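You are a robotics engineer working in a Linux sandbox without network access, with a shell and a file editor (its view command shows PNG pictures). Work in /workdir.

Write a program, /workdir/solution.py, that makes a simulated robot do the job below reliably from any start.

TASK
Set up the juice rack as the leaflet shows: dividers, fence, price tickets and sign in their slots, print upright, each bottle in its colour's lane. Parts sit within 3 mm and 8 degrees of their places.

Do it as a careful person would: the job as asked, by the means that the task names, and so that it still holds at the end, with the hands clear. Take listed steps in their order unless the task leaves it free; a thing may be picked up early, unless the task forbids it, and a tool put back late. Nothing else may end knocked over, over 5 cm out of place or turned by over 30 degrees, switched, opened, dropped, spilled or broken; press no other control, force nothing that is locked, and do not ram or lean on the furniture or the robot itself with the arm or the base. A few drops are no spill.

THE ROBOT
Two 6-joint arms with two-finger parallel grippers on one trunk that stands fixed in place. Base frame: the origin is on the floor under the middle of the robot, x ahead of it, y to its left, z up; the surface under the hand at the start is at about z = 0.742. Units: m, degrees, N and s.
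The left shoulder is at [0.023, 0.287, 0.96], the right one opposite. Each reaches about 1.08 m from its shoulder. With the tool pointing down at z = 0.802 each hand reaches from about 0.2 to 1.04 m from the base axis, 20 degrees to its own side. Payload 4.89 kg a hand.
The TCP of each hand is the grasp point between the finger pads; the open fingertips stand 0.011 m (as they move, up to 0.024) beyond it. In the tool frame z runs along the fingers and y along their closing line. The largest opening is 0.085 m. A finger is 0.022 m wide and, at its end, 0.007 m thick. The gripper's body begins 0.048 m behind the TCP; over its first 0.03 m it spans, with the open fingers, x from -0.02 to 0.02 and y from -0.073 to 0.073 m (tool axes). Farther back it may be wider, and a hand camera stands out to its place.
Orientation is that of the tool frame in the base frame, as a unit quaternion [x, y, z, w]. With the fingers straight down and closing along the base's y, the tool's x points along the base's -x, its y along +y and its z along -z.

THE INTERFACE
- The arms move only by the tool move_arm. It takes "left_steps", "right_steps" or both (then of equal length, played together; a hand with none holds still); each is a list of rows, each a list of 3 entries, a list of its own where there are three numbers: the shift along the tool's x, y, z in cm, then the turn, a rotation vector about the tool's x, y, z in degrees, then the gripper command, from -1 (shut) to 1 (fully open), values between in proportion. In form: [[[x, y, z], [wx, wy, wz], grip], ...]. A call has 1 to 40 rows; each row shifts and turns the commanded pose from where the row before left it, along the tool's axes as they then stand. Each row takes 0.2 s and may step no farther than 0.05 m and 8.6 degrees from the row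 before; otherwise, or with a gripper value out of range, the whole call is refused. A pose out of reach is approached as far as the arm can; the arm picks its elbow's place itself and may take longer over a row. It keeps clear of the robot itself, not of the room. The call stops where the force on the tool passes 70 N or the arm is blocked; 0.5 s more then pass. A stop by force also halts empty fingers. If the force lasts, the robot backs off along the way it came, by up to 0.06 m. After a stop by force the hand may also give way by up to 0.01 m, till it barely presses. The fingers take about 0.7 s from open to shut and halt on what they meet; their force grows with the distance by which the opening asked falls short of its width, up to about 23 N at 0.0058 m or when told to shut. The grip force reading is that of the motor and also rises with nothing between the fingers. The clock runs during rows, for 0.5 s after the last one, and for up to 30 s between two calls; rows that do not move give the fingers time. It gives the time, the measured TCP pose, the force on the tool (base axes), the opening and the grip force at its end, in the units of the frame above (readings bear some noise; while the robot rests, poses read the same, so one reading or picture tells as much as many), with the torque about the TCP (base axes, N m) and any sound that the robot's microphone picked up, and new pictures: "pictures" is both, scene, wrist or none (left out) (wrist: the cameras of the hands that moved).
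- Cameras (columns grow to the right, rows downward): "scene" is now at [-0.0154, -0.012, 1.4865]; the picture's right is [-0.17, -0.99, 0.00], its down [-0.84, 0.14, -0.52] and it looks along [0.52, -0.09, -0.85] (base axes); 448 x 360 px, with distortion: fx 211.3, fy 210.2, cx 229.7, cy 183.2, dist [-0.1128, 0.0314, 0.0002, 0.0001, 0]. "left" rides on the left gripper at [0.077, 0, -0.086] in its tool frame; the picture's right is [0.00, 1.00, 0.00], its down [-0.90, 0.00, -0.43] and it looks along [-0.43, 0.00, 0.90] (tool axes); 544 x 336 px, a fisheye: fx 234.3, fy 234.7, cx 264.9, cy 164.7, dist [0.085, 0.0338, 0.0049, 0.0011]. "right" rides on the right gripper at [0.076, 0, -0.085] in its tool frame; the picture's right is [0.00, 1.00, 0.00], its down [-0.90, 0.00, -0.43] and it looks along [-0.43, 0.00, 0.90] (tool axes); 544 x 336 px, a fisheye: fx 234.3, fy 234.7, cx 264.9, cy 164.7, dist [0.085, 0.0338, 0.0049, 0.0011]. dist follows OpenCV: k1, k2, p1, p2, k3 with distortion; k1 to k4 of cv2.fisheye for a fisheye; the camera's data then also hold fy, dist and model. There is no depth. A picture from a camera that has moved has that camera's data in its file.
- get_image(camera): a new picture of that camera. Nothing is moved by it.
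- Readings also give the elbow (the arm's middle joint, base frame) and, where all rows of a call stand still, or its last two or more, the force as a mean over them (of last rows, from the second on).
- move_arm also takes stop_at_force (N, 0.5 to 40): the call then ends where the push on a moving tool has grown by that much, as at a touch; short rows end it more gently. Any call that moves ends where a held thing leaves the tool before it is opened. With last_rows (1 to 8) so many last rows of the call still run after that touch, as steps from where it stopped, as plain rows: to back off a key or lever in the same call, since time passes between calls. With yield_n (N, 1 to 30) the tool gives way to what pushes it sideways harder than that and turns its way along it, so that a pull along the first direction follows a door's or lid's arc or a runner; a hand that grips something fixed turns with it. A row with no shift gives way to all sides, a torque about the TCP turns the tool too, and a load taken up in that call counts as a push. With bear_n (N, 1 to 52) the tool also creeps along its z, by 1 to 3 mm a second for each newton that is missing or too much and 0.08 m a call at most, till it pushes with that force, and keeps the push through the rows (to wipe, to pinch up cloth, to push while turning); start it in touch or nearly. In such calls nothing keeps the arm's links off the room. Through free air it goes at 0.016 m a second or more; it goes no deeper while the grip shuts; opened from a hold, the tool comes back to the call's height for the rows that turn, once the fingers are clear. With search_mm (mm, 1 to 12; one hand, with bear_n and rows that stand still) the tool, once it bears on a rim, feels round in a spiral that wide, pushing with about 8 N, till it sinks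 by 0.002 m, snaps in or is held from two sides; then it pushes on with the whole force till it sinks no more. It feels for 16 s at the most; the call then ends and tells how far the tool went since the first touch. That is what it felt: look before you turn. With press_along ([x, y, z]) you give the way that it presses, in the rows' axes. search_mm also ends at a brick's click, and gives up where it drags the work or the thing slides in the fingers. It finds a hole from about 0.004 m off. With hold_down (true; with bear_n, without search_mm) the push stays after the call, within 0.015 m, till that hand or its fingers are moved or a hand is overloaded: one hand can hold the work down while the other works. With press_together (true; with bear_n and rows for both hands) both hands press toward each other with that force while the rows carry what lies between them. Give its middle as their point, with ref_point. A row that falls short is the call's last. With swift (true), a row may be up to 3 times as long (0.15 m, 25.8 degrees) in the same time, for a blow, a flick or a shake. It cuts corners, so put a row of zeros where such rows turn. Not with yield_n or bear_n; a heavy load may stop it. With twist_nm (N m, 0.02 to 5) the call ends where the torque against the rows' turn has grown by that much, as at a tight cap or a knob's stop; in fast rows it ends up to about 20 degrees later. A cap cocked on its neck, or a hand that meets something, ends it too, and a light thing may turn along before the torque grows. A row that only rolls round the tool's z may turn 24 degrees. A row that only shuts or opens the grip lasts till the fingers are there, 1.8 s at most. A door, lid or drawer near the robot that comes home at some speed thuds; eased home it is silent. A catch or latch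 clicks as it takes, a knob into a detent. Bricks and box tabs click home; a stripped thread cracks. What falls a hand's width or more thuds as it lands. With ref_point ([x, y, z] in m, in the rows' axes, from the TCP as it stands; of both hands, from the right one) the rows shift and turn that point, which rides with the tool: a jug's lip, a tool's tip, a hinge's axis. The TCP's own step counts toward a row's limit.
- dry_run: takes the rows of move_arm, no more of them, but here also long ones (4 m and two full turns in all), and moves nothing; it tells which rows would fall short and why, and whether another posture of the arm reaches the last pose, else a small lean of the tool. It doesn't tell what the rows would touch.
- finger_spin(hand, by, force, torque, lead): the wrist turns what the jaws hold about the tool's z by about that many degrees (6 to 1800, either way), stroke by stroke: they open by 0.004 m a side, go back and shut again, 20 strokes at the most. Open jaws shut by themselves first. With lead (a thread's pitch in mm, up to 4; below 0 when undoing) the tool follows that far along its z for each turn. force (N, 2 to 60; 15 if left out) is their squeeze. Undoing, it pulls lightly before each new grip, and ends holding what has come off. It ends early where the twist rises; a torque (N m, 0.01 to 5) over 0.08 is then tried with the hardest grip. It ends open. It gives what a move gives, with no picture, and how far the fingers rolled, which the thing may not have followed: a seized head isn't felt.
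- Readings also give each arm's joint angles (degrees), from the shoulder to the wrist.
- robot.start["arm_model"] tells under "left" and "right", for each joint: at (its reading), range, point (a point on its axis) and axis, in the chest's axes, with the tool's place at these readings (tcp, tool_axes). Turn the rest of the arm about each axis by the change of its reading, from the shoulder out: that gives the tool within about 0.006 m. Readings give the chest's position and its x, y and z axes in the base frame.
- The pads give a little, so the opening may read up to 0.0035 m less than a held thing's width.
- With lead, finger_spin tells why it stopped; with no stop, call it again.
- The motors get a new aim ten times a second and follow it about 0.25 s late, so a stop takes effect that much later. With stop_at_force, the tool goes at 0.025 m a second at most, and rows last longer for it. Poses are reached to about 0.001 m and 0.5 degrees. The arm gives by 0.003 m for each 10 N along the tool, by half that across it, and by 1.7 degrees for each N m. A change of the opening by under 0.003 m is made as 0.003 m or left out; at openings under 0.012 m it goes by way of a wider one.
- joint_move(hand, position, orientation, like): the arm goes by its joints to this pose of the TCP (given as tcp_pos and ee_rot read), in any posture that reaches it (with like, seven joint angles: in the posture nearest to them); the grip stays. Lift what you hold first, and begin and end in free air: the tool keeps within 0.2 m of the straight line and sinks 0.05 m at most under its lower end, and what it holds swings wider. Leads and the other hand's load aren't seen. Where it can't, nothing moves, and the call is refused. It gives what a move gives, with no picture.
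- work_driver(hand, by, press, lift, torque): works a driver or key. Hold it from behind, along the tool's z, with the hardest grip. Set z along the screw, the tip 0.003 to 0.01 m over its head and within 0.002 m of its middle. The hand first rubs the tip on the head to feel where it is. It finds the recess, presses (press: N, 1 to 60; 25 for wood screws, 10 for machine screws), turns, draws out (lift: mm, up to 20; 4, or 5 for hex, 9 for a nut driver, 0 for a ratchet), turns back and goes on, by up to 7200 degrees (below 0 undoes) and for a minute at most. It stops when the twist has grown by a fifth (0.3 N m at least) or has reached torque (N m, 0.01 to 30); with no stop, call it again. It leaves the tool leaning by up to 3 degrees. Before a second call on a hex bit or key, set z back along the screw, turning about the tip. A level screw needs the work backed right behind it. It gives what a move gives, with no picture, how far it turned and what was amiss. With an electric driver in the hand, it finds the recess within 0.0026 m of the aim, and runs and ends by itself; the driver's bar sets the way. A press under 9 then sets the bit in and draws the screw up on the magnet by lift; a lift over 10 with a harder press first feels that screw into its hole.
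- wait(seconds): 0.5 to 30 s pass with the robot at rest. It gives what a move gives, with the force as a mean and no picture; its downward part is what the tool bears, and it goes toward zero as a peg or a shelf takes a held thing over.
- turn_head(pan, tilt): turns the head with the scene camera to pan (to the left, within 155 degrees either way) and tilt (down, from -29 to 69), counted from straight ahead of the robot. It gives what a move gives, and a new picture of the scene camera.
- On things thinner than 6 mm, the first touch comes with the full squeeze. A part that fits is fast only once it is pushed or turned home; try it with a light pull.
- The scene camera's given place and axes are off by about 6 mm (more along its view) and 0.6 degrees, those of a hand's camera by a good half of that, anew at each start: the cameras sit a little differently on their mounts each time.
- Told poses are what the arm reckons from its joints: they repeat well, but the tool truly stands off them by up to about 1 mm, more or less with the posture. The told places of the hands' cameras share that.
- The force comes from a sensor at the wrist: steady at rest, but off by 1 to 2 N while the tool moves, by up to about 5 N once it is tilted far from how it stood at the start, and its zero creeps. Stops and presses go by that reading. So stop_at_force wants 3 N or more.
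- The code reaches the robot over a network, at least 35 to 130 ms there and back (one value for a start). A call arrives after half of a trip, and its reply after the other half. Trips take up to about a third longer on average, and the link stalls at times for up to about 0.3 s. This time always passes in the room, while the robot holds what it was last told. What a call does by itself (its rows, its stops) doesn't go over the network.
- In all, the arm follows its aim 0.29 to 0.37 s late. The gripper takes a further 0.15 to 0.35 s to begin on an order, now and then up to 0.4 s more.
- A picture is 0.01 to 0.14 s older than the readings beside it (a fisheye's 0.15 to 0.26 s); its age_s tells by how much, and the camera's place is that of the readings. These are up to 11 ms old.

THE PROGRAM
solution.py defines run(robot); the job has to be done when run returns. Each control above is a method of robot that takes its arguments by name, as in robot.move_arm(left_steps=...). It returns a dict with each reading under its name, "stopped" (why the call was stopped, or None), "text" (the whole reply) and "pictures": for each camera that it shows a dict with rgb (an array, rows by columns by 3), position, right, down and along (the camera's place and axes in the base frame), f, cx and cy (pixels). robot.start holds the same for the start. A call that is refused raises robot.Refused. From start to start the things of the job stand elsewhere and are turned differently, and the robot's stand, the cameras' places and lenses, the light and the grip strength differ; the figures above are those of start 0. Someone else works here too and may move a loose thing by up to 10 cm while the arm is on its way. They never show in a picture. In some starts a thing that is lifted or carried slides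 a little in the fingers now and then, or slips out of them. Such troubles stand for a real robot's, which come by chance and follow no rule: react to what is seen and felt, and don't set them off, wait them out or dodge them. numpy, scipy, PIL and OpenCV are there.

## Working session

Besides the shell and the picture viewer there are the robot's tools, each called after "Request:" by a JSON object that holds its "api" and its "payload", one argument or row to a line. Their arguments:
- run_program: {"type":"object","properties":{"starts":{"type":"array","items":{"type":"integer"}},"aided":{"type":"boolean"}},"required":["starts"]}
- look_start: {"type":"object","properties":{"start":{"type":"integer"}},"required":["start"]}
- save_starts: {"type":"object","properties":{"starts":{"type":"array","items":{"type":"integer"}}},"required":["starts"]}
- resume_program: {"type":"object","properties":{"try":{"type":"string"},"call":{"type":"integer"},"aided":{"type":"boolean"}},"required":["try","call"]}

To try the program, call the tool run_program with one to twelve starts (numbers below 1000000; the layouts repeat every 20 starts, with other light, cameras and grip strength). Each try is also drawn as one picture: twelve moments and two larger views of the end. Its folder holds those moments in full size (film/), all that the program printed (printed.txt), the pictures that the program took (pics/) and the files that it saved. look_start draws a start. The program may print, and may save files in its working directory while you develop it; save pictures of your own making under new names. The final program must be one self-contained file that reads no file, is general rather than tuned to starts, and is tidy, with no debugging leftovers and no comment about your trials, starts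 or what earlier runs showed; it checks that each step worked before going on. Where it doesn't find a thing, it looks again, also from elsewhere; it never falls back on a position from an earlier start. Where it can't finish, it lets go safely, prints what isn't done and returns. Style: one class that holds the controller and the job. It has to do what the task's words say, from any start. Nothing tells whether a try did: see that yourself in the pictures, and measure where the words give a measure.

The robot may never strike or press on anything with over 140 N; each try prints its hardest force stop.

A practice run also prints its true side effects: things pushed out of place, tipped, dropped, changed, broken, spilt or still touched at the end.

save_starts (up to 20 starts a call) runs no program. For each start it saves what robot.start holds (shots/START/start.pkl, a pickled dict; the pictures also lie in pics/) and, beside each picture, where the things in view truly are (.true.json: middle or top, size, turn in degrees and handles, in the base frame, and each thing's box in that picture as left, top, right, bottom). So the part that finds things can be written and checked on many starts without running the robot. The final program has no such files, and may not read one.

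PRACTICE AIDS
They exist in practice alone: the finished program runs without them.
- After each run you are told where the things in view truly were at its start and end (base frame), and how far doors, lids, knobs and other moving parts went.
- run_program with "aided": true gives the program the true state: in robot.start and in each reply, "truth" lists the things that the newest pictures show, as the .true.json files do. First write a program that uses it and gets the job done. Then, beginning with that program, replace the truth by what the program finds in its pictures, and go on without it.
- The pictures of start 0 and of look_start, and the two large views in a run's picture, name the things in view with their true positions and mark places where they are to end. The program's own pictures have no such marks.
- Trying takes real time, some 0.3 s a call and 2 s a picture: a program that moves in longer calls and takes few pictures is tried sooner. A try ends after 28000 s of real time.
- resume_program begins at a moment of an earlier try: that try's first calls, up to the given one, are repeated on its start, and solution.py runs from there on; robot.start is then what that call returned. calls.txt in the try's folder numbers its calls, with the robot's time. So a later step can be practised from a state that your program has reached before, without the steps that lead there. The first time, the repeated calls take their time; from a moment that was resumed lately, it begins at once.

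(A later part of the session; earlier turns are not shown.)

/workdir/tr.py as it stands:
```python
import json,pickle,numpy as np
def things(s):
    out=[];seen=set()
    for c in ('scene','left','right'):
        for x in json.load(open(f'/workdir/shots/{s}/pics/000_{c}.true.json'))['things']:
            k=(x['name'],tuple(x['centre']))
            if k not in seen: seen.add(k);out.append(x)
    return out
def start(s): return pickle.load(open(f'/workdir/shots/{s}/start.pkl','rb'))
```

View /workdir/tmp/a.png

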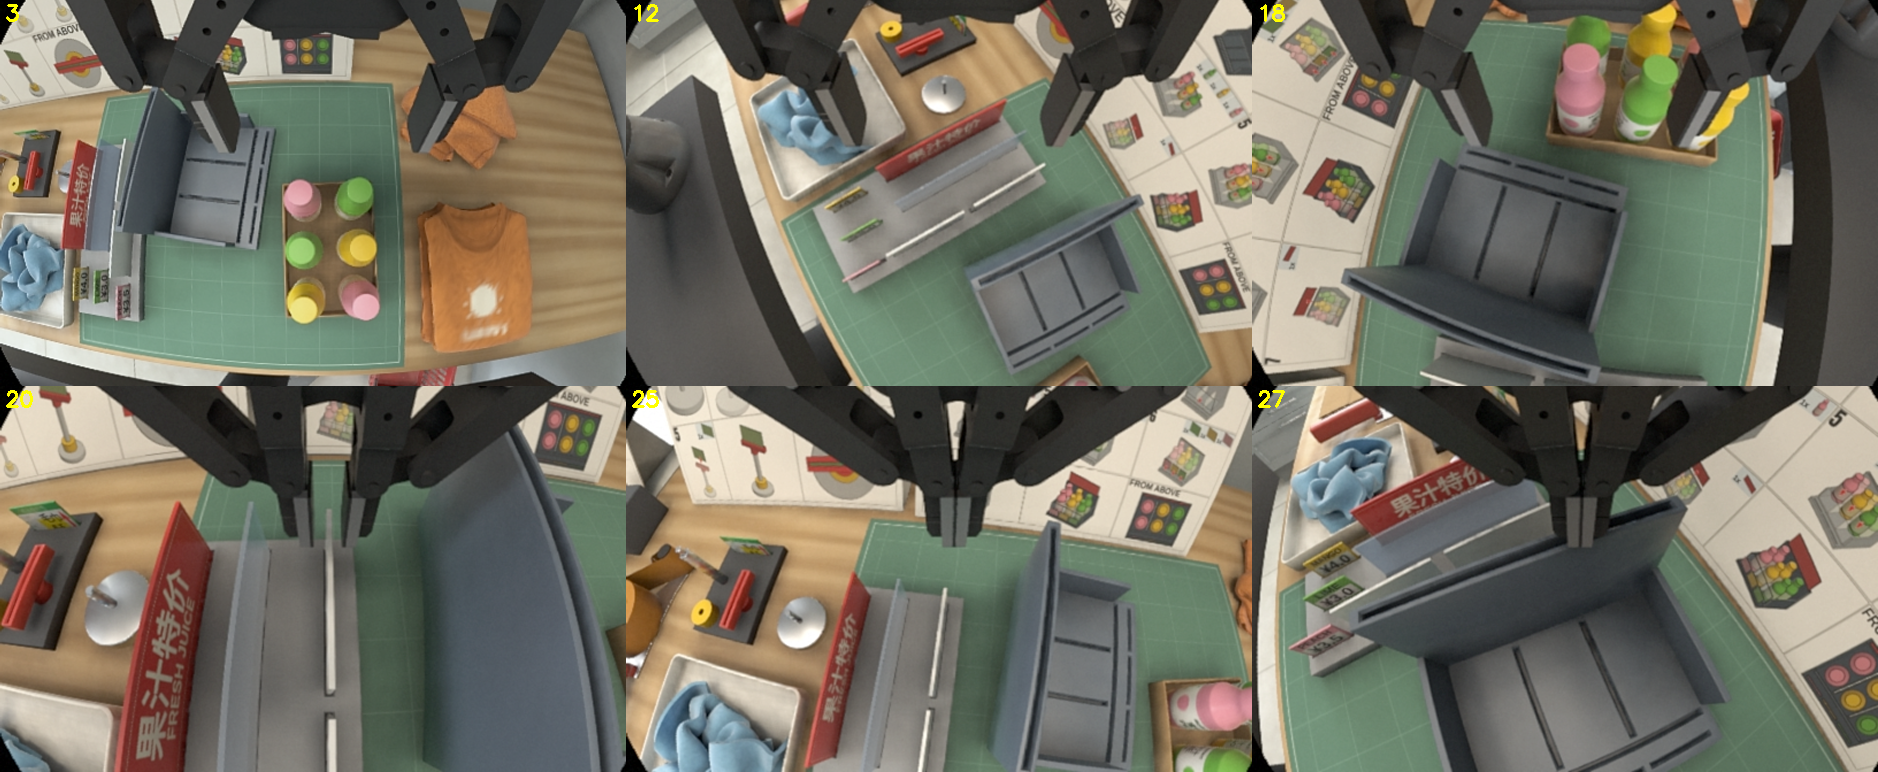

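```bash
cd /workdir; ls; wc -l p1.py p2.py dbg.py dv.py tr.py; cat p1.py
```

```text
base.py
dbg.py
dv.py
fit0.py
m1.py
m2.py
p1.py
p2.py
pics
runs
shots
solution.py
start0
t1.py
t2.py
t3.py
tmp
tr.py
up.py
vis0.py
  433 p1.py
  230 p2.py
   35 dbg.py
   46 dv.py
    9 tr.py
  753 total
"""Sets up the juice rack in the order of its leaflet.

Lengths are in mm and angles in degrees. Poses are 4x4 matrices in the base frame. A thing's frame
has its origin in the middle of its underside, x along its length and z up. A hand's frame has its
origin at the TCP, z pointing back along the fingers, y along their closing line and its camera
on the -x side, so that a hand that points down has the frame of the thing that it holds.
"""
from types import SimpleNamespace

import cv2
import numpy as np
from numpy.linalg import inv, norm
from scipy.spatial.transform import Rotation

TABLE_Z = 742.0
TOOL_TO_HAND = np.diag([-1.0, 1.0, -1.0, 1.0])

# Length, thickness and height of the flat parts.
PLATES = {"divider": (100, 3, 58), "fence": (176, 3, 66), "ticket": (52, 2, 42), "sign": (176, 3, 70)}
SLOT_DEPTH = 12.0
SLOT_LEAD_IN = 1.5
DECK_Z = 16.0
WALL_Z = 125.0
SEAT_Z = DECK_Z - SLOT_DEPTH
# Radius and height along a bottle's side.
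BOTTLE_SIDE = ((23, 0), (23, 74), (12.5, 100), (14, 100), (14, 115))
LABEL_HEIGHTS = (15, 58.7)
CAP_RADIUS, BOTTLE_HEIGHT = BOTTLE_SIDE[-1]
TRAY_FLOOR = 4.0
HOLDER_SLOTS = (("divider", 88, -45), ("divider", -25, -45), ("fence", 50, 0), ("sign", 50, 45),
                ("ticket", -115, -45), ("ticket", -95, 0), ("ticket", -95, 45))
# Middle and half width of the hue, and least saturation.
HUES = {"pink": (345, 28, 0.15), "yellow": (51, 13, 0.45), "green": (98, 26, 0.35)}
MAT_SIZE = (400, 550)


# ---------------------------------------------------------------- geometry

def frame(x=0.0, y=0.0, z=0.0, yaw=0.0, pitch=0.0, roll=0.0):
    pose = np.eye(4)
    pose[:3, :3] = Rotation.from_euler("ZYX", [yaw, pitch, roll], degrees=True).as_matrix()
    pose[:3, 3] = x, y, z
    return pose


def coordinates(pose):
    """The arguments of frame() that give this pose."""
    return np.r_[pose[:3, 3], Rotation.from_matrix(pose[:3, :3]).as_euler("ZYX", degrees=True)]


def carry(pose, points):
    return np.asarray(points, float) @ pose[:3, :3].T + pose[:3, 3]


def wrap(angle, period=360.0):
    return (angle + period / 2) % period - period / 2


# ---------------------------------------------------------------- shapes
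# A shape has edges, to be matched with pictures, and boxes, which hide what lies behind them.
# An edge sample is three vectors: its place, its direction, and its brighter side (zero if unknown).

def line(start, end, bright=(0, 0, 0), spacing=4.0):
    start, end = np.array(start, float), np.array(end, float)
    length = norm(end - start)
    count = max(1, round(length / spacing))
    return [(start + (end - start) * (i + 0.5) / count, (end - start) / length, bright) for i in range(count)]


def rectangle(x0, x1, y0, y1, z, dark=False):
    return (line((x0, y0, z), (x1, y0, z), (0, -dark, 0)) + line((x0, y1, z), (x1, y1, z), (0, dark, 0))
            + line((x0, y0, z), (x0, y1, z), (-dark, 0, 0)) + line((x1, y0, z), (x1, y1, z), (dark, 0, 0)))


def posts(x0, x1, y0, y1, z0, z1):
    return [sample for x in (x0, x1) for y in (y0, y1) for sample in line((x, y, z0), (x, y, z1))]


def ring(radius, z):
    turns = np.linspace(0, 2 * np.pi, 36, endpoint=False)
    return [((radius * c, radius * s, z), (-s, c, 0), (0, 0, 0)) for c, s in zip(np.cos(turns), np.sin(turns))]


def make_shape(edges, boxes, side=None):
    return SimpleNamespace(edges=np.array(edges, float).reshape(-1, 3, 3), boxes=np.array(boxes, float), side=side)


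def plate_shape(kind):
    length, thickness, height = PLATES[kind]
    plan = -length / 2, length / 2, -thickness / 2, thickness / 2
    return make_shape(rectangle(*plan, 0) + rectangle(*plan, height) + posts(*plan, 0, height), [(*plan, 0, height)])


def bottle_shape():
    (radius, _), (_, shoulder) = BOTTLE_SIDE[:2]
    edges = sum((ring(radius, z) for z in (0, *LABEL_HEIGHTS, shoulder)), ring(CAP_RADIUS, BOTTLE_HEIGHT))
    return make_shape(edges, [], np.array(BOTTLE_SIDE, float))


def holder_shape():
    plan = -148, 148, -64, 64
    return make_shape(rectangle(*plan, DECK_Z), [(*plan, 0, DECK_Z)])


def rack_shape():
    half, inner, depth, wall, side, side_z = 95.5, 90.2, 77.1, 65.5, -44.2, 57.0
    edges = (rectangle(-half, half, wall, depth, WALL_Z) + posts(-half, half, wall, depth, side_z, WALL_Z)
             + line((-half, -depth, DECK_Z), (half, -depth, DECK_Z))
             + line((-inner, wall, DECK_Z), (inner, wall, DECK_Z)))
    boxes = [(-half, half, -depth, depth, 0, DECK_Z), (-half, half, wall, depth, 0, WALL_Z)]
    for way in (-1, 1):
        plan = (*sorted((way * inner, way * half)), side, wall)
        edges += (rectangle(*plan, side_z) + line((way * half, -depth, DECK_Z), (way * half, side, DECK_Z))
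                  + line((way * inner, side, DECK_Z), (way * inner, wall, DECK_Z)))
        boxes.append((*plan, 0, side_z))
    for kind, _, place in LEAFLET:
        if kind in PLATES:
            x, y, z = place[:3, 3]
            dx, dy, _ = abs(place[:3, :3] @ PLATES[kind]) / 2 + SLOT_LEAD_IN
            edges += rectangle(x - dx, x + dx, y - dy, y + dy, z + SLOT_DEPTH, dark=True)
    return make_shape(edges, boxes)


def fingertip(opening):
    """How far the fingertips stand beyond the TCP."""
    return np.sqrt(57.5 ** 2 - (opening / 2 - 5.5) ** 2) - 33.0


def gripper_shape(opening):
    tip, gap = -fingertip(opening), opening / 2
    return make_shape([], [(-13, 13, gap - 1.5, gap + 14, tip - 2, 30), (-13, 13, -gap - 14, 1.5 - gap, tip - 2, 30),
                           (-20, 20, -78, 78, tip + 36, 110)])


def gripper_points(opening):
    """Points on the outside of a gripper and its camera."""
    tip, gap = -fingertip(opening), opening / 2
    crank = np.radians(33.3) - np.arcsin((gap - 5.5) / 57.5)
    elbow = 37.6 + 31.7 * np.cos(crank), 82 - 31.7 * np.sin(crank)
    side = [(11, gap, tip), (11, gap + 7, tip), (8, gap + 12, tip + 5), (8, gap + 12, tip + 36),
            (13.5, gap + 17, tip + 43), (13.5, gap + 30, tip + 45), (13.5, *elbow), (13.5, elbow[0], elbow[1] + 5)]
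    outline = np.array([edge[0] for a, b in zip(side, side[1:]) for edge in line(a, b)] + side)
    fingers = [outline * (x, y, 1) for x in (-1, 0, 1) for y in (-1, 1)]
    fittings = [(x, y, z) for x in (-98, -80, -62, 35, 55) for y in (-15, 15) for z in (83, 115)]
    return np.vstack([*fingers, fittings, [edge[0] for edge in ring(38, 100)]])


# The leaflet's steps: kind, colour and place in the rack, whose front is its -y side.
LANES = (("green", 60), ("yellow", 0), ("pink", -60))
LEAFLET = ([("divider", None, frame(x, 8.5, SEAT_Z, yaw=90)) for x in (30, -30)]
           + [("fence", None, frame(0, -48.5, SEAT_Z))]
           + [("bottle", colour, frame(x, y, DECK_Z, yaw=90)) for y in (37.5, -16.5) for colour, x in LANES]
           + [("ticket", colour, frame(x, -67.5, SEAT_Z)) for colour, x in LANES]
           + [("sign", None, frame(0, 71.4, WALL_Z - SLOT_DEPTH))])
SHAPES = {"rack": rack_shape(), "holder": holder_shape(), "bottle": bottle_shape(),
          **{kind: plate_shape(kind) for kind in PLATES}}


def hidden_by(shape, points, eye):
    """Which points the shape hides from the eye, all in the shape's frame."""
    rays = eye - points + 1e-9
    hidden = np.zeros(len(points), bool)
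    for box in shape.boxes:
        low, high = (box[0::2] + 0.05 - points) / rays, (box[1::2] - 0.05 - points) / rays
        enter, leave = np.minimum(low, high).max(1), np.maximum(low, high).min(1)
        hidden |= (enter < leave) & (leave > 0) & (enter < 1)
    if shape.side is not None:
        heights = np.arange(0.5, shape.side[-1, 1], 2.0)
        radii = np.interp(heights, shape.side[:, 1], shape.side[:, 0]) - 0.1
        along = (heights - points[:, 2:]) / rays[:, 2:]
        apart = norm(points[:, None, :2] + along[..., None] * rays[:, None, :2], axis=2)
        hidden |= ((apart < radii) & (along > 0) & (along < 1)).any(1)
    return hidden


def clearance(points, things):
    """The least distance from the points to the (shape, pose) things, below zero inside one."""
    least = np.inf
    for shape, pose in things:
        local = carry(inv(pose), points)
        for box in shape.boxes:
            beyond = np.maximum(box[0::2] - local, local - box[1::2])
            least = min(least, (norm(beyond.clip(0), axis=1) + beyond.max(1).clip(None, 0)).min())
        if shape.side is not None:
            radii, heights = shape.side.T
            beside = norm(local[:, :2], axis=1) - np.interp(local[:, 2], heights, radii)
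            least = min(least, np.max([beside, local[:, 2] - heights[-1], -local[:, 2]], axis=0).min())
    return least


def contour(shape, eye):
    """The shape's edges, with the outline that a round shape shows to this eye."""
    if shape.side is None:
        return shape.edges
    edges = list(shape.edges)
    distance, bearing = np.hypot(eye[0], eye[1]) + 1e-9, np.arctan2(eye[1], eye[0])
    for (r0, z0), (r1, z1) in zip(shape.side, shape.side[1:]):
        grazing = (r0 + (r1 - r0) * (eye[2] - z0) / (z1 - z0)) / distance if z1 > z0 else 1
        if abs(grazing) < 0.9:
            for turn in bearing + np.arccos(grazing) * np.array([-1, 1]):
                c, s = np.cos(turn), np.sin(turn)
                edges += line((r0 * c, r0 * s, z0), (r1 * c, r1 * s, z1))
    return np.array(edges, float)


def joined(members):
    """One shape made of (shape, pose) members that are not turned against each other."""
    return make_shape(np.concatenate([shape.edges + [pose[:3, 3], [0] * 3, [0] * 3] for shape, pose in members]),
                      np.concatenate([shape.boxes + np.repeat(pose[:3, 3], 2) for shape, pose in members]))


# ---------------------------------------------------------------- vision

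def make_view(picture, mount=np.eye(4), blockers=()):
    """A picture with its camera's pose. The mount corrects the told pose; blockers are (shape, pose)."""
    told = np.eye(4)
    told[:3, :3] = Rotation.from_matrix(np.array([picture[key] for key in ("right", "down", "along")]).T).as_matrix()
    told[:3, 3] = np.array(picture["position"]) * 1000
    return SimpleNamespace(rgb=np.asarray(picture["rgb"], np.float32), lens=picture, told=told,
                           pose=told @ mount, blockers=list(blockers))


def to_pixels(lens, points):
    """Projects points that are given in the camera's frame."""
    x, y, z = np.moveaxis(points, -1, 0)
    k = lens["dist"]
    if lens["model"] == "fisheye":
        radius = np.hypot(x, y) + 1e-9
        angle = np.arctan2(radius, z)
        scale = angle * np.polyval([k[3], k[2], k[1], k[0], 1], angle ** 2) / radius
    else:
        z = np.maximum(z, 1.0)
        scale = np.polyval([k[4], k[1], k[0], 1], (x * x + y * y) / z ** 2) / z
    return np.stack([lens["f"] * x * scale + lens["cx"], lens["fy"] * y * scale + lens["cy"]], -1)


def project(view, points):
    return to_pixels(view.lens, carry(inv(view.pose), points))


def in_sight(view, points, others=()):
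    """Which points lie inside the picture with nothing known in front of them."""
    size = np.array(view.rgb.shape[1::-1])
    pixels = project(view, points)
    seen = ((pixels > 4) & (pixels < size - 5)).all(1) & (norm(pixels - size / 2, axis=1) < 0.52 * size[0])
    for shape, pose in [*view.blockers, *others]:
        back = inv(pose)
        seen[seen] = ~hidden_by(shape, carry(back, points[seen]), carry(back, view.pose[:3, 3]))
    return seen


def sample(image, pixels):
    pixels = np.clip(pixels, -10, 2000).astype(np.float32)
    return cv2.remap(image, pixels[..., 0], pixels[..., 1], cv2.INTER_CUBIC, borderMode=cv2.BORDER_REPLICATE)


def plan_grid(middle, span, z, cell):
    steps = np.arange(-round(span / cell), round(span / cell) + 1) * cell
    x, y = np.meshgrid(middle[0] + steps, middle[1] + steps, indexing="ij")
    return np.stack([x, y, np.full_like(x, z)], -1)


def to_hsv(rgb):
    flat = np.clip(rgb, 0, 255).astype(np.float32).reshape(-1, 1, 3) / 255
    return np.moveaxis(cv2.cvtColor(flat, cv2.COLOR_RGB2HSV).reshape(np.shape(rgb)), -1, 0)


def edge_field(view, grid):
    """Edges on a level grid, as complex numbers whose angle is twice that of the edge's normal."""
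    plan = cv2.GaussianBlur(np.log(sample(view.rgb, project(view, grid)).clip(0) + 20), (0, 0), 0.6)
    slope = np.gradient(plan, axis=0) + 1j * np.gradient(plan, axis=1)
    field = (slope ** 2).mean(2)
    field *= in_sight(view, grid.reshape(-1, 3)).reshape(field.shape) / (abs(field) + 0.04 ** 2)
    return [cv2.GaussianBlur(part.astype(np.float32), (0, 0), 0.8) for part in (field.real, field.imag)]


def search(view, shape, middle, span, yaws, base=frame(z=TABLE_Z), count=4, cell=2.0):
    """The likeliest poses of a shape whose pose is base, but shifted and turned on the table."""
    points, ways = carry(base, shape.edges[:, 0]), shape.edges[:, 1] @ base[:3, :3].T
    level, lengthwise = abs(ways[:, 2]) < 0.01, abs(ways[:, 0]) > abs(ways[:, 1])
    groups = [np.flatnonzero(level & (lengthwise == which)) for which in (True, False)]
    groups = [group[::max(1, len(group) // 80)] for group in groups]
    weights = np.concatenate([np.full(len(group), 1 / len(group)) for group in groups])
    points, ways = points[np.concatenate(groups)], ways[np.concatenate(groups)]
    margin = int(norm(points[:, :2], axis=1).max() / cell) + 2
    places = plan_grid(middle, span, 0, cell)
    size = len(places)
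    fields = {z: edge_field(view, plan_grid(middle, (size // 2 + margin) * cell, z, cell))
              for z in set(points[:, 2].round())}
    best, best_yaw = np.full((size, size), -np.inf, np.float32), np.zeros((size, size))
    for yaw in yaws:
        cells = (carry(frame(yaw=yaw), points)[:, :2] / cell).round().astype(int) + margin
        doubled = 2 * (np.arctan2(ways[:, 1], ways[:, 0]) + np.radians(yaw))
        score = np.zeros((size, size), np.float32)
        for (i, j), z, angle, weight in zip(cells, points[:, 2].round(), doubled, weights):
            for part, share in zip(fields[z], (-np.cos(angle), -np.sin(angle))):
                cv2.scaleAdd(part[i:i + size, j:j + size], weight * share, score, score)
        best_yaw[score > best] = yaw
        best = np.maximum(best, score)
    peaks = np.argwhere((best >= cv2.dilate(best, np.ones((7, 7)))) & (best > 0))
    peaks = sorted(map(tuple, peaks), key=lambda peak: -best[peak])[:count]
    return [frame(*places[peak], yaw=best_yaw[peak]) @ base for peak in peaks]


def match_edges(view, shape, pose, reach, others=()):
    """Finds, for each edge sample in sight, the picture's edge within reach pixels of it."""
    edges = contour(shape, carry(inv(pose), view.pose[:3, 3]))
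    edges = edges[in_sight(view, carry(pose, edges[:, 0]), [(shape, pose), *others])]
    points = edges[:, 0]
    if not len(points):
        return SimpleNamespace(points=points, pixels=np.zeros((0, 2)), normals=np.zeros((0, 2)), found=np.zeros(0, bool))
    pixels = project(view, carry(pose, points))
    ways = project(view, carry(pose, points + edges[:, 1])) - pixels
    ways /= norm(ways, axis=1, keepdims=True) + 1e-9
    normals = ways[:, ::-1] * [-1, 1]
    bright = np.sign(((project(view, carry(pose, points + edges[:, 2])) - pixels) * normals).sum(1))[:, None]
    offsets = np.arange(-reach - 0.75, reach + 0.76, 0.25)
    across = pixels[:, None] + offsets[:, None] * normals[:, None]
    profile = sum(sample(view.rgb, across + shift * ways[:, None]) for shift in (-1, 0, 1)) / 3
    slope, offsets = profile[:, 4:] - profile[:, :-4], offsets[3:-3]
    strength = np.where(bright != 0, slope.mean(2) * bright, np.sqrt((slope ** 2).mean(2)))
    before, here, after = strength[:, :-2], strength[:, 1:-1], strength[:, 2:]
    merit = np.where((here >= before) & (here > after) & (here > 4), here * np.exp(-(offsets / reach) ** 2), 0)
    found = merit.max(1) > 0
    peak = np.flatnonzero(found), merit[found].argmax(1)
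    shift = offsets[peak[1]] + 0.125 * (before - after)[peak] / (before - 2 * here + after)[peak]
    pixels[found] += shift[:, None] * normals[found]
    return SimpleNamespace(points=points, pixels=pixels, normals=normals, found=found)


def misfit(view, match, in_camera):
    return ((to_pixels(view.lens, carry(in_camera, match.points)) - match.pixels) * match.normals).sum(1)


def agreement(view, match, in_camera):
    """The share of the edges that the picture bears out, for the direction in which it is least."""
    errors = misfit(view, match, in_camera)
    slopes = np.stack([misfit(view, match, in_camera @ frame(*step)) - errors for step in np.eye(3)], 1)
    agreed = slopes[match.found & (abs(errors) < 0.7)]
    whole = slopes.T @ slopes
    return np.linalg.eigvals(np.linalg.solve(whole + 0.1 * np.eye(3), agreed.T @ agreed)).real.min()


def solve(errors, used, values, spread, scale):
    """Robust least squares. Each value is drawn toward zero by its spread, and fixed if that is zero."""
    spread = np.asarray(spread, float)
    values, free = values.copy(), np.flatnonzero(spread)
    for _ in range(4):
        now = errors(values)
        slopes = np.stack([(errors(values + 0.01 * step) - now) / 0.01 for step in np.eye(len(values))[free]], 1)
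        weighted = slopes.T * used / (1 + (now / scale) ** 2)
        prior = 1 / spread[free] ** 2
        values[free] -= np.linalg.solve(weighted @ slopes + np.diag(prior), weighted @ now + prior * values[free])
    return values


def fit(view, shape, pose, spread, others=(), reaches=(5, 3, 2, 1.5)):
    """Refines a pose. The quality is the share of the edges in sight that the picture bears out."""
    start, values = inv(view.pose) @ pose, np.zeros(6)
    for reach in reaches:
        match = match_edges(view, shape, pose @ frame(*values), reach, others)
        values = solve(lambda v: misfit(view, match, start @ frame(*v)), match.found, values, spread, reach / 4)
    return SimpleNamespace(pose=pose @ frame(*values), change=values, match=match,
                           quality=agreement(view, match, start @ frame(*values)))


def calibrate(views, matches, shape, pose):
    """Finds how a hand's camera truly sits on its mount, from several views of one shape."""
    def errors(v):
        return np.concatenate([misfit(view, match, inv(view.told @ frame(*v[:6])) @ pose @ frame(*v[6:]))
                               for view, match in zip(views, matches)])

    values = np.zeros(10)
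    for reach in (12, 3, 2, 1.5):
        found = np.concatenate([match.found for match in matches])
        values = solve(errors, found, values, (3, 3, 5, 0.3, 0.3, 0.3, 20, 20, 0.1, 5), reach / 4)
        for view in views:
            view.pose = view.told @ frame(*values[:6])
        matches = [match_edges(view, shape, pose @ frame(*values[6:]), min(reach, 3)) for view in views]
    pose = pose @ frame(*values[6:])
    quality = min(agreement(view, match, inv(view.pose) @ pose) for view, match in zip(views, matches))
    return SimpleNamespace(mount=frame(*values[:6]), pose=pose, quality=quality)


def find_mat(view):
    """The middle of the green mat on which the job stands."""
    grid = plan_grid((550, 0), 550, TABLE_Z, 5)
    hue, saturation, _ = to_hsv(sample(view.rgb, project(view, grid)))
    green = (abs(hue - 135) < 40) & (saturation > 0.18) & in_sight(view, grid.reshape(-1, 3)).reshape(hue.shape)
    green = cv2.morphologyEx(green.astype(np.uint8), cv2.MORPH_OPEN, np.ones((2, 2)))
    covered = cv2.boxFilter(green.astype(np.float32), -1, (MAT_SIZE[1] // 5, MAT_SIZE[0] // 5),
                            borderType=cv2.BORDER_CONSTANT)
    return grid[covered > 0.99 * covered.max()].mean(0) if covered.max() > 0.08 else None


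def colour_at(view, points):
    """The juice colour that most of these points show, if there is one."""
    points = points[in_sight(view, points)]
    if len(points) < 3:
        return None
    hue, saturation, _ = to_hsv(sample(view.rgb, project(view, points)[None]))
    for colour, (middle, width, least) in HUES.items():
        if np.mean((abs(wrap(hue - middle)) < width) & (saturation > least)) > 0.6:
            return colour
    return None


def bottle_colour(view, pose):
    return colour_at(view, carry(pose, [edge[0] for z in (85, 100, BOTTLE_HEIGHT) for edge in ring(10, z)[::4]]))


def find(view, shape, middle, span, others=()):
    """The best fit of a shape that stands anywhere within span of the middle."""
    guesses = search(view, shape, middle, span, range(0, 360, 2))
    fits = [fit(view, shape, guess @ frame(yaw=yaw), (8, 8, 5, 3, 0, 0), others)
            for guess in guesses for yaw in (0, 180)]
    return max(fits, key=lambda result: result.quality, default=None)


def find_bottles(view, middle, span):
    """(colour, pose) of the bottles that stand within span of the middle."""
    shape = SHAPES["bottle"]
    guesses = search(view, shape, middle, span, [0], frame(z=TABLE_Z + TRAY_FLOOR), count=120)
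    fits = [fit(view, shape, guess, (4, 4, 2, 0, 0, 0), reaches=(3, 2, 1.5))
            for guess in guesses if bottle_colour(view, guess)]
    bottles = []
    for result in sorted(fits, key=lambda result: -result.quality):
        if all(norm((result.pose - pose)[:2, 3]) > 44 for _, pose in bottles):
            result = fit(view, shape, result.pose, (4, 4, 2, 0, 0, 0), [(shape, pose) for _, pose in bottles], (2, 1.5))
            colour = bottle_colour(view, result.pose)
            if colour and result.quality > 0.3:
                bottles.append((colour, result.pose))
    return bottles
```

```bash
cd /workdir; cat p2.py dbg.py dv.py tr.py; ls runs* tries* 2>/dev/null
```

```text
# ---------------------------------------------------------------- the job

class JuiceRackJob:
    def __init__(self, robot):
        self.robot = robot
        self.reading = robot.start
        self.aim = {hand: self.hand_pose(hand) for hand in ("left", "right")}
        self.opening = {hand: 85.0 for hand in self.aim}
        self.mount = {hand: np.eye(4) for hand in self.aim}
        self.held = {hand: None for hand in self.aim}
        self.mat = self.rack = self.holder = None
        self.stock, self.placed = [], []

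    # ------------------------------------------------------------ controller

    def hand_pose(self, hand):
        pose = frame(*np.array(self.reading[f"{hand}_tcp_pos"]) * 1000)
        pose[:3, :3] = Rotation.from_quat(self.reading[f"{hand}_ee_rot"]).as_matrix()
        return pose @ TOOL_TO_HAND

    def width(self, hand):
        return self.reading[f"{hand}_grip_width"] * 1000

    def move(self, hand, *goals, opening=None, pace=40.0, rest=0, **options):
        if opening is not None:
            self.opening[hand] = opening
        grip = float(np.clip(self.opening[hand] / 42.5 - 1, -1, 1))
        path = [self.aim[hand]]
        for goal in goals:
            start = coordinates(path[-1])
            way = coordinates(goal) - start
            count = int(max(norm(way[:3]) / pace, abs(way[3:]).sum() / 8.0)) + 1
            path += [frame(*start + way * (i + 1) / count) for i in range(count)]
        path += path[-1:] * max(rest, len(path) == 1)
        steps = [TOOL_TO_HAND @ inv(a) @ b @ TOOL_TO_HAND for a, b in zip(path, path[1:])]
        rows = [[(step[:3, 3] / 10).tolist(), Rotation.from_matrix(step[:3, :3]).as_rotvec(degrees=True).tolist(), grip]
                for step in steps]
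        for first in range(0, len(rows), 40):
            self.reading = self.robot.move_arm(**{f"{hand}_steps": rows[first:first + 40]}, **options)
            if self.reading["stopped"]:
                break
        error = coordinates(inv(path[-1]) @ self.hand_pose(hand))
        arrived = not self.reading["stopped"] and abs(error).max() < 2
        self.aim[hand] = path[-1] @ frame(*error * (0.25 if arrived else 1))
        return arrived

    def travel(self, hand, goal, **options):
        part = self.held[hand]
        level = TABLE_Z + 150 + (25 if part is None else -part.in_hand[2, 3])
        corners = [pose.copy() for pose in (self.aim[hand], goal)]
        for pose in corners:
            pose[2, 3] = max(pose[2, 3], level)
        return self.move(hand, *corners, goal, **options)

    def park(self, hand):
        self.travel(hand, frame(self.mat[0] + 20, self.mat[1] + (330 if hand == "left" else -400), TABLE_Z + 290))

    def look(self, hand):
        pose, part = self.hand_pose(hand), self.held[hand]
        view = make_view(self.robot.get_image(camera=hand)["pictures"][hand], self.mount[hand],
                         [(gripper_shape(self.width(hand)), pose)])
        view.hand = pose
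        return view

    def things(self, but=None):
        found = [(SHAPES["rack"], self.rack), (SHAPES["holder"], self.holder)]
        found += [(SHAPES[part.kind], part.pose) for part in self.stock if part is not but]
        found += [(SHAPES[part.kind], self.rack @ part.place) for part in self.placed if part is not but]
        found += [(SHAPES[part.kind], self.hand_pose(hand) @ part.in_hand)
                  for hand, part in self.held.items() if part is not None and part is not but]
        return [(shape, pose) for shape, pose in found if pose is not None]

    def vantage(self, hand, target, yaw, pitch, distance, aside=0.0):
        """Looks at a point from this far."""
        goal = frame(*target, yaw=yaw, pitch=pitch) @ frame(77 - 0.3 * distance, aside, 0.95 * distance - 86)
        self.travel(hand, goal, opening=85, rest=3)
        return self.look(hand)

    def survey(self, hand, overview):
        shape, middle = SHAPES["rack"], self.rack[:3, 3] + (0, 0, 40)
        views = [overview] + [self.vantage(hand, middle, *stand) for stand in ((80, 15, 250, 60), (0, -15, 280, 0), (-80, 15, 250, -60))]
        fits = [find(view, shape, middle, 40) for view in views]
        result = calibrate(views, [f.match for f in fits], shape, self.rack)
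        print('calib', hand, [round(float(f.quality), 2) for f in fits], coordinates(result.mount), coordinates(result.pose), result.quality)
        self.mount[hand], self.rack = result.mount, result.pose

    def holder_with_stock(self):
        return joined([(SHAPES["holder"], frame())] + [(SHAPES[p.kind], p.slot) for p in self.stock if p.kind in PLATES])

    def set_holder(self, pose):
        self.holder = pose
        for part in self.stock:
            if part.kind in PLATES:
                part.pose = pose @ part.slot

    def track_rack(self, view):
        f = fit(view, SHAPES["rack"], self.rack, (3, 3, 0.1, 1, 0, 0), self.things(), (3, 2, 1.5))
        print('   rack', f.change[:4], round(f.quality, 2))
        if f.quality < 0.35:
            f = find(view, SHAPES["rack"], self.rack[:3, 3], 130)
            print('   RACK MOVED', coordinates(f.pose), f.quality)
            assert f.quality > 0.3
            self.rack = f.pose
            return False
        self.rack = f.pose
        return True

    def facing(self, pose):
        return pose if abs(coordinates(pose)[3]) <= 90 else pose @ frame(yaw=180)

    def do_plate(self, part):
        hand, shape = "left", SHAPES[part.kind]
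        length, thick, height = PLATES[part.kind]
        def merit(grip):
            room = min(clearance(carry(part.pose @ frame(z=z) @ grip, gripper_points(14)), self.things(part)) for z in (0, 10, 20))
            return min(room, 8) - 0.03 * abs(grip[0, 3] - min(0, 62 - length / 2)) - 0.2 * grip[2, 3]
        deep = 14 if part.kind == "ticket" else 22
        grip = max((frame(x, 0, height + 24 - depth) for x in range(-35, 36, 5) for depth in (deep, 12)), key=merit)
        self.travel(hand, part.pose @ frame(z=34) @ grip, opening=14, rest=3)
        view = self.look(hand)
        f = fit(view, self.holder_with_stock(), self.holder, (3, 3, 0.1, 1, 0, 0), [(SHAPES["rack"], self.rack)], (3, 2, 1.5))
        print(part.kind, part.colour, 'grip', grip[:3, 3], 'holder', f.change[:4], round(f.quality, 2))
        assert f.quality > 0.3
        self.set_holder(f.pose)
        self.move(hand, part.pose @ grip, pace=8, rest=1)
        self.move(hand, opening=0)
        part.in_hand = frame(*coordinates(inv(self.hand_pose(hand)) @ part.pose) * [1, 0, 1, 0, 1, 0])
        self.stock = [p for p in self.stock if p is not part]
        self.held[hand] = part
        self.move(hand, part.pose @ frame(z=20) @ grip, pace=7)
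        flip = inv(self.rack @ part.place) @ self.facing(self.rack @ part.place)
        lean = 18 if part.kind == "ticket" else 0
        at = lambda depth, y=0: self.rack @ part.place @ frame(0, y, SLOT_DEPTH - depth, roll=lean) @ flip @ inv(part.in_hand)
        for _ in range(2):
            self.travel(hand, at(-130), rest=3, pace=30)
            if self.track_rack(self.look(hand)):
                break
        self.move(hand, at(-8), rest=3, pace=25)
        view = self.look(hand)
        assert self.track_rack(view)
        self.move(hand, at(-3), pace=3)
        ok = self.move(hand, at(3 if lean else 11.5), pace=1.2, rest=2, stop_at_force=5)
        print('   in', ok, coordinates(inv(flip) @ inv(self.rack @ part.place) @ self.hand_pose(hand) @ part.in_hand), self.reading['left_ft_force'])
        if lean:
            self.move(hand, opening=8)
            self.look(hand)
            self.move(hand, at(3, 11.5), pace=1.5, rest=1)
            self.look(hand)
            self.move(hand, at(3, 10) @ frame(z=25), pace=6)
        else:
            self.move(hand, opening=14)
            self.move(hand, self.aim[hand] @ frame(z=30), pace=10)
        self.held[hand] = None
        self.placed.append(part)

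    def do_bottle(self, part):
        hand, shape = "right", SHAPES["bottle"]
        yaw = coordinates(self.facing(self.rack @ part.place))[3]
        grip = frame(z=BOTTLE_HEIGHT + 7)
        part.pose = frame(*part.pose[:3, 3], yaw=yaw)
        self.travel(hand, part.pose @ frame(z=30) @ grip, opening=44, rest=3)
        f = fit(self.look(hand), shape, part.pose, (3, 3, 0.1, 0, 0, 0), self.things(part))
        print(part.kind, part.colour, f.change[:3], round(f.quality, 2))
        assert f.quality > 0.3
        part.pose = f.pose
        self.move(hand, part.pose @ grip, pace=8, rest=1)
        self.move(hand, opening=0)
        part.in_hand = frame(*coordinates(inv(self.hand_pose(hand)) @ part.pose) * [1, 0, 1, 0, 1, 0])
        self.stock = [p for p in self.stock if p is not part]
        self.held[hand] = part
        flip = inv(self.rack @ part.place) @ self.facing(self.rack @ part.place)
        at = lambda z: self.rack @ part.place @ frame(z=z) @ flip @ inv(part.in_hand)
        for _ in range(2):
            self.travel(hand, at(134), rest=3, pace=30)
            if self.track_rack(self.look(hand)):
                break
        self.move(hand, at(8), pace=15, rest=3)
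        view = self.look(hand)
        self.track_rack(view)
        f = fit(view, shape, view.hand @ part.in_hand, (3, 1, 3, 0, 2, 0.5), self.things(part))
        print('   in hand', f.change, round(f.quality, 2))
        ok = self.move(hand, at(-0.5), pace=1.5, rest=2, stop_at_force=5)
        print('   down', ok, coordinates(inv(flip) @ inv(self.rack @ part.place) @ self.hand_pose(hand) @ part.in_hand), self.reading['right_ft_force'])
        self.move(hand, opening=42)
        self.move(hand, self.aim[hand] @ frame(z=30), pace=10)
        self.held[hand] = None
        self.placed.append(part)

    def run(self):
        scene = make_view(self.robot.start["pictures"]["scene"])
        self.mat = find_mat(scene)
        x, y, _, yaw, _, _ = coordinates(find(scene, SHAPES["rack"], self.mat, 250).pose)
        self.rack = frame(x, y, TABLE_Z, yaw)
        self.park("left")
        overview = self.vantage("right", self.mat + (0, -150, 0), 0, 15, 400)
        self.survey("right", overview)
        for colour, pose in find_bottles(overview, self.mat + (0, -150, 0), 250):
            pose[2, 3] = TABLE_Z + TRAY_FLOOR
            self.stock.append(SimpleNamespace(kind="bottle", colour=colour, pose=pose))
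            print(colour, pose[:3, 3])
        self.park("right")
        overview = self.vantage("left", self.mat + (0, 150, 0), 60, 15, 360)
        self.survey("left", overview)
        self.stock += [SimpleNamespace(kind=kind, colour=None, slot=frame(x, y, SEAT_Z)) for kind, x, y in HOLDER_SLOTS]
        f = find(overview, self.holder_with_stock(), self.mat + (0, 150, 0), 200)
        print('holder', coordinates(f.pose), f.quality)
        self.set_holder(f.pose)
        for part in self.stock:
            if part.kind == "ticket":
                part.colour = colour_at(overview, carry(part.pose, [(x, 0, 41) for x in range(-20, 21, 4)]))
                print(part.colour)
        last = "left"
        for kind, colour, place in LEAFLET:
            part = next(p for p in self.stock if (p.kind, p.colour) == (kind, colour))
            part.place = place
            hand = "right" if kind == "bottle" else "left"
            if hand != last:
                self.park(last)
            last = hand
            (self.do_bottle if kind == "bottle" else self.do_plate)(part)
        self.move("left", self.aim["left"] @ frame(z=40))
        for turn in (-40, 40):
            self.vantage("left", self.rack[:3, 3] + (0, 0, 60), np.clip(wrap(coordinates(self.rack)[3] + 90 + turn), -170, 110), 0, 290)
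        self.park("left")


def run(robot):
    JuiceRackJob(robot).run()


import pickle as _pk, time as _tm
np.set_printoptions(suppress=True, precision=2, linewidth=170)
_run = run
class _Rec:
    def __init__(s, robot):
        s._r = robot; s.start = robot.start; s.Refused = robot.Refused; s.log = []; s.t0 = _tm.time()
        s._add('start', {}, robot.start)
    def _add(s, name, kw, r):
        r = dict(r); r['pictures'] = {c: {**p, 'rgb': cv2.imencode('.png', p['rgb'])[1]} for c, p in (r.get('pictures') or {}).items()}
        job = _job[0]; st = None
        if job is not None:
            st = _pk.dumps({k: v for k, v in vars(job).items() if k not in ('robot', 'reading')}) if name == 'get_image' else None
        s.log.append((name, kw, r, st))
    def __getattr__(s, name):
        def call(**kw):
            r = getattr(s._r, name)(**kw); s._add(name, kw, r)
            if r.get('stopped'): note('STOP', r['stopped'][:110])
            for l in r['text'].split('\n'):
                if any(k in l for k in ('sound', 'heard', 'short')) : note('TEXT', l[:160])
            return r
        return call
_job = [None]; _rec = [None]; _notes = []
def note(*a):
    _notes.append(f'[{len(_rec[0].log)-1}] ' + ' '.join(str(round(float(x), 2)) if isinstance(x, (float, np.floating)) else str(x) for x in a))
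_print = print
def print(*a):
    note(*a)
def run(robot):
    r = _rec[0] = _Rec(robot)
    try:
        _job[0] = JuiceRackJob(r); _job[0].run()
    finally:
        _pk.dump(r.log, open('log.pkl', 'wb')); open('notes.txt', 'w').write('\n'.join(_notes) + '\n'); _print('real', round(_tm.time() - r.t0), _notes[-1][:200])
import pickle,time,json,glob,os,sys
from p1 import *
np.set_printoptions(suppress=True,precision=2,linewidth=170)
def hand_of(view):
    c=np.eye(4);c[:3,:3]=np.array([[0,1,0],[-.903,0,-.4295],[-.4295,0,.903]]).T;c[:3,3]=76.5,0,-85.5
    return view.told@inv(c)@TOOL_TO_HAND
def vw(p,mount=np.eye(4),w=85):
    v=make_view(p,mount)
    if p['model']=='fisheye': v.blockers=[(gripper_shape(w),hand_of(v))]
    return v
def draw(view,items,s=2,flip=True,others=()):
    im=cv2.resize((255*(view.rgb[:,:,::-1]/255)**.8).astype(np.uint8),None,fx=s,fy=s,interpolation=cv2.INTER_CUBIC)
    for shape,pose in items:
        e=contour(shape,carry(inv(pose),view.pose[:3,3]));P=carry(pose,e[:,0]);P=P[in_sight(view,P,list(items)+list(others))]
        for q in project(view,P): cv2.circle(im,tuple(((q+.5)*s).astype(int)),1,(255,0,255),-1)
    return im[::-1,::-1].copy() if flip else im
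def tile(ims,cols,name='tmp/a.png'):
    h=max(i.shape[0] for i in ims);w=max(i.shape[1] for i in ims);rows=(len(ims)+cols-1)//cols
    o=np.zeros((rows*h,cols*w,3),np.uint8)
    for k,i in enumerate(ims): o[k//cols*h:k//cols*h+i.shape[0],k%cols*w:k%cols*w+i.shape[1]]=i
    cv2.imwrite(name,o)
def rundir(n): return glob.glob(f'/workdir/runs/{int(n):03d}_*')[0]
def load(n):
    L=pickle.load(open(rundir(n)+'/log.pkl','rb'))
    for e in L:
        for p in e[2]['pictures'].values(): p['rgb']=cv2.imdecode(p['rgb'],1)
    return L
def hp(r,h):
    pose=frame(*np.array(r[h+'_tcp_pos'])*1000);pose[:3,:3]=Rotation.from_quat(r[h+'_ee_rot']).as_matrix();return pose@TOOL_TO_HAND
def at(L,i):
    "view, state, reading of picture call i"
    st=SimpleNamespace(**pickle.loads(L[i][3]));h=L[i][1]['camera'];r=next(L[j][2] for j in range(i,-1,-1) if 'time' in L[j][2])
    if h=='scene': return make_view(L[i][2]['pictures'][h]),st,r
    v=make_view(L[i][2]['pictures'][h],st.mount[h],[(gripper_shape(r[h+'_grip_width']*1000),hp(r,h))]);v.hand=hp(r,h);v.h=h
    return v,st,r
def calls(L,a=0,b=10000):
    for i,(n,kw,r,_) in list(enumerate(L))[a:b]:
        if n=='move_arm':
            h='left' if 'left_steps' in kw else 'right'
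            print(i,r['time'],h[0],len(kw[h+'_steps']),coordinates(hp(r,h)).round(1),'w',round(r[h+'_grip_width']*1000,1),r[h+'_grasp_force'],'F',r[h+'_ft_force'],(r['stopped'] or '')[:60])
        else: print(i,n,kw if n!='dry_run' else '')
def show(L,idx,cols=3,s=1.15,name='tmp/a.png'):
    ims=[]
    for i in idx:
        h,p=next(iter(L[i][2]['pictures'].items()));im=draw(make_view(p),[],s,h!='scene');cv2.putText(im,str(i),(5,20),0,.7,(0,255,255),2);ims.append(im)
    tile(ims,cols,name)
import json,pickle,numpy as np
def things(s):
    out=[];seen=set()
    for c in ('scene','left','right'):
        for x in json.load(open(f'/workdir/shots/{s}/pics/000_{c}.true.json'))['things']:
            k=(x['name'],tuple(x['centre']))
            if k not in seen: seen.add(k);out.append(x)
    return out
def start(s): return pickle.load(open(f'/workdir/shots/{s}/start.pkl','rb'))
runs:
002_start1
003_start0
004_start0
005_start0
```

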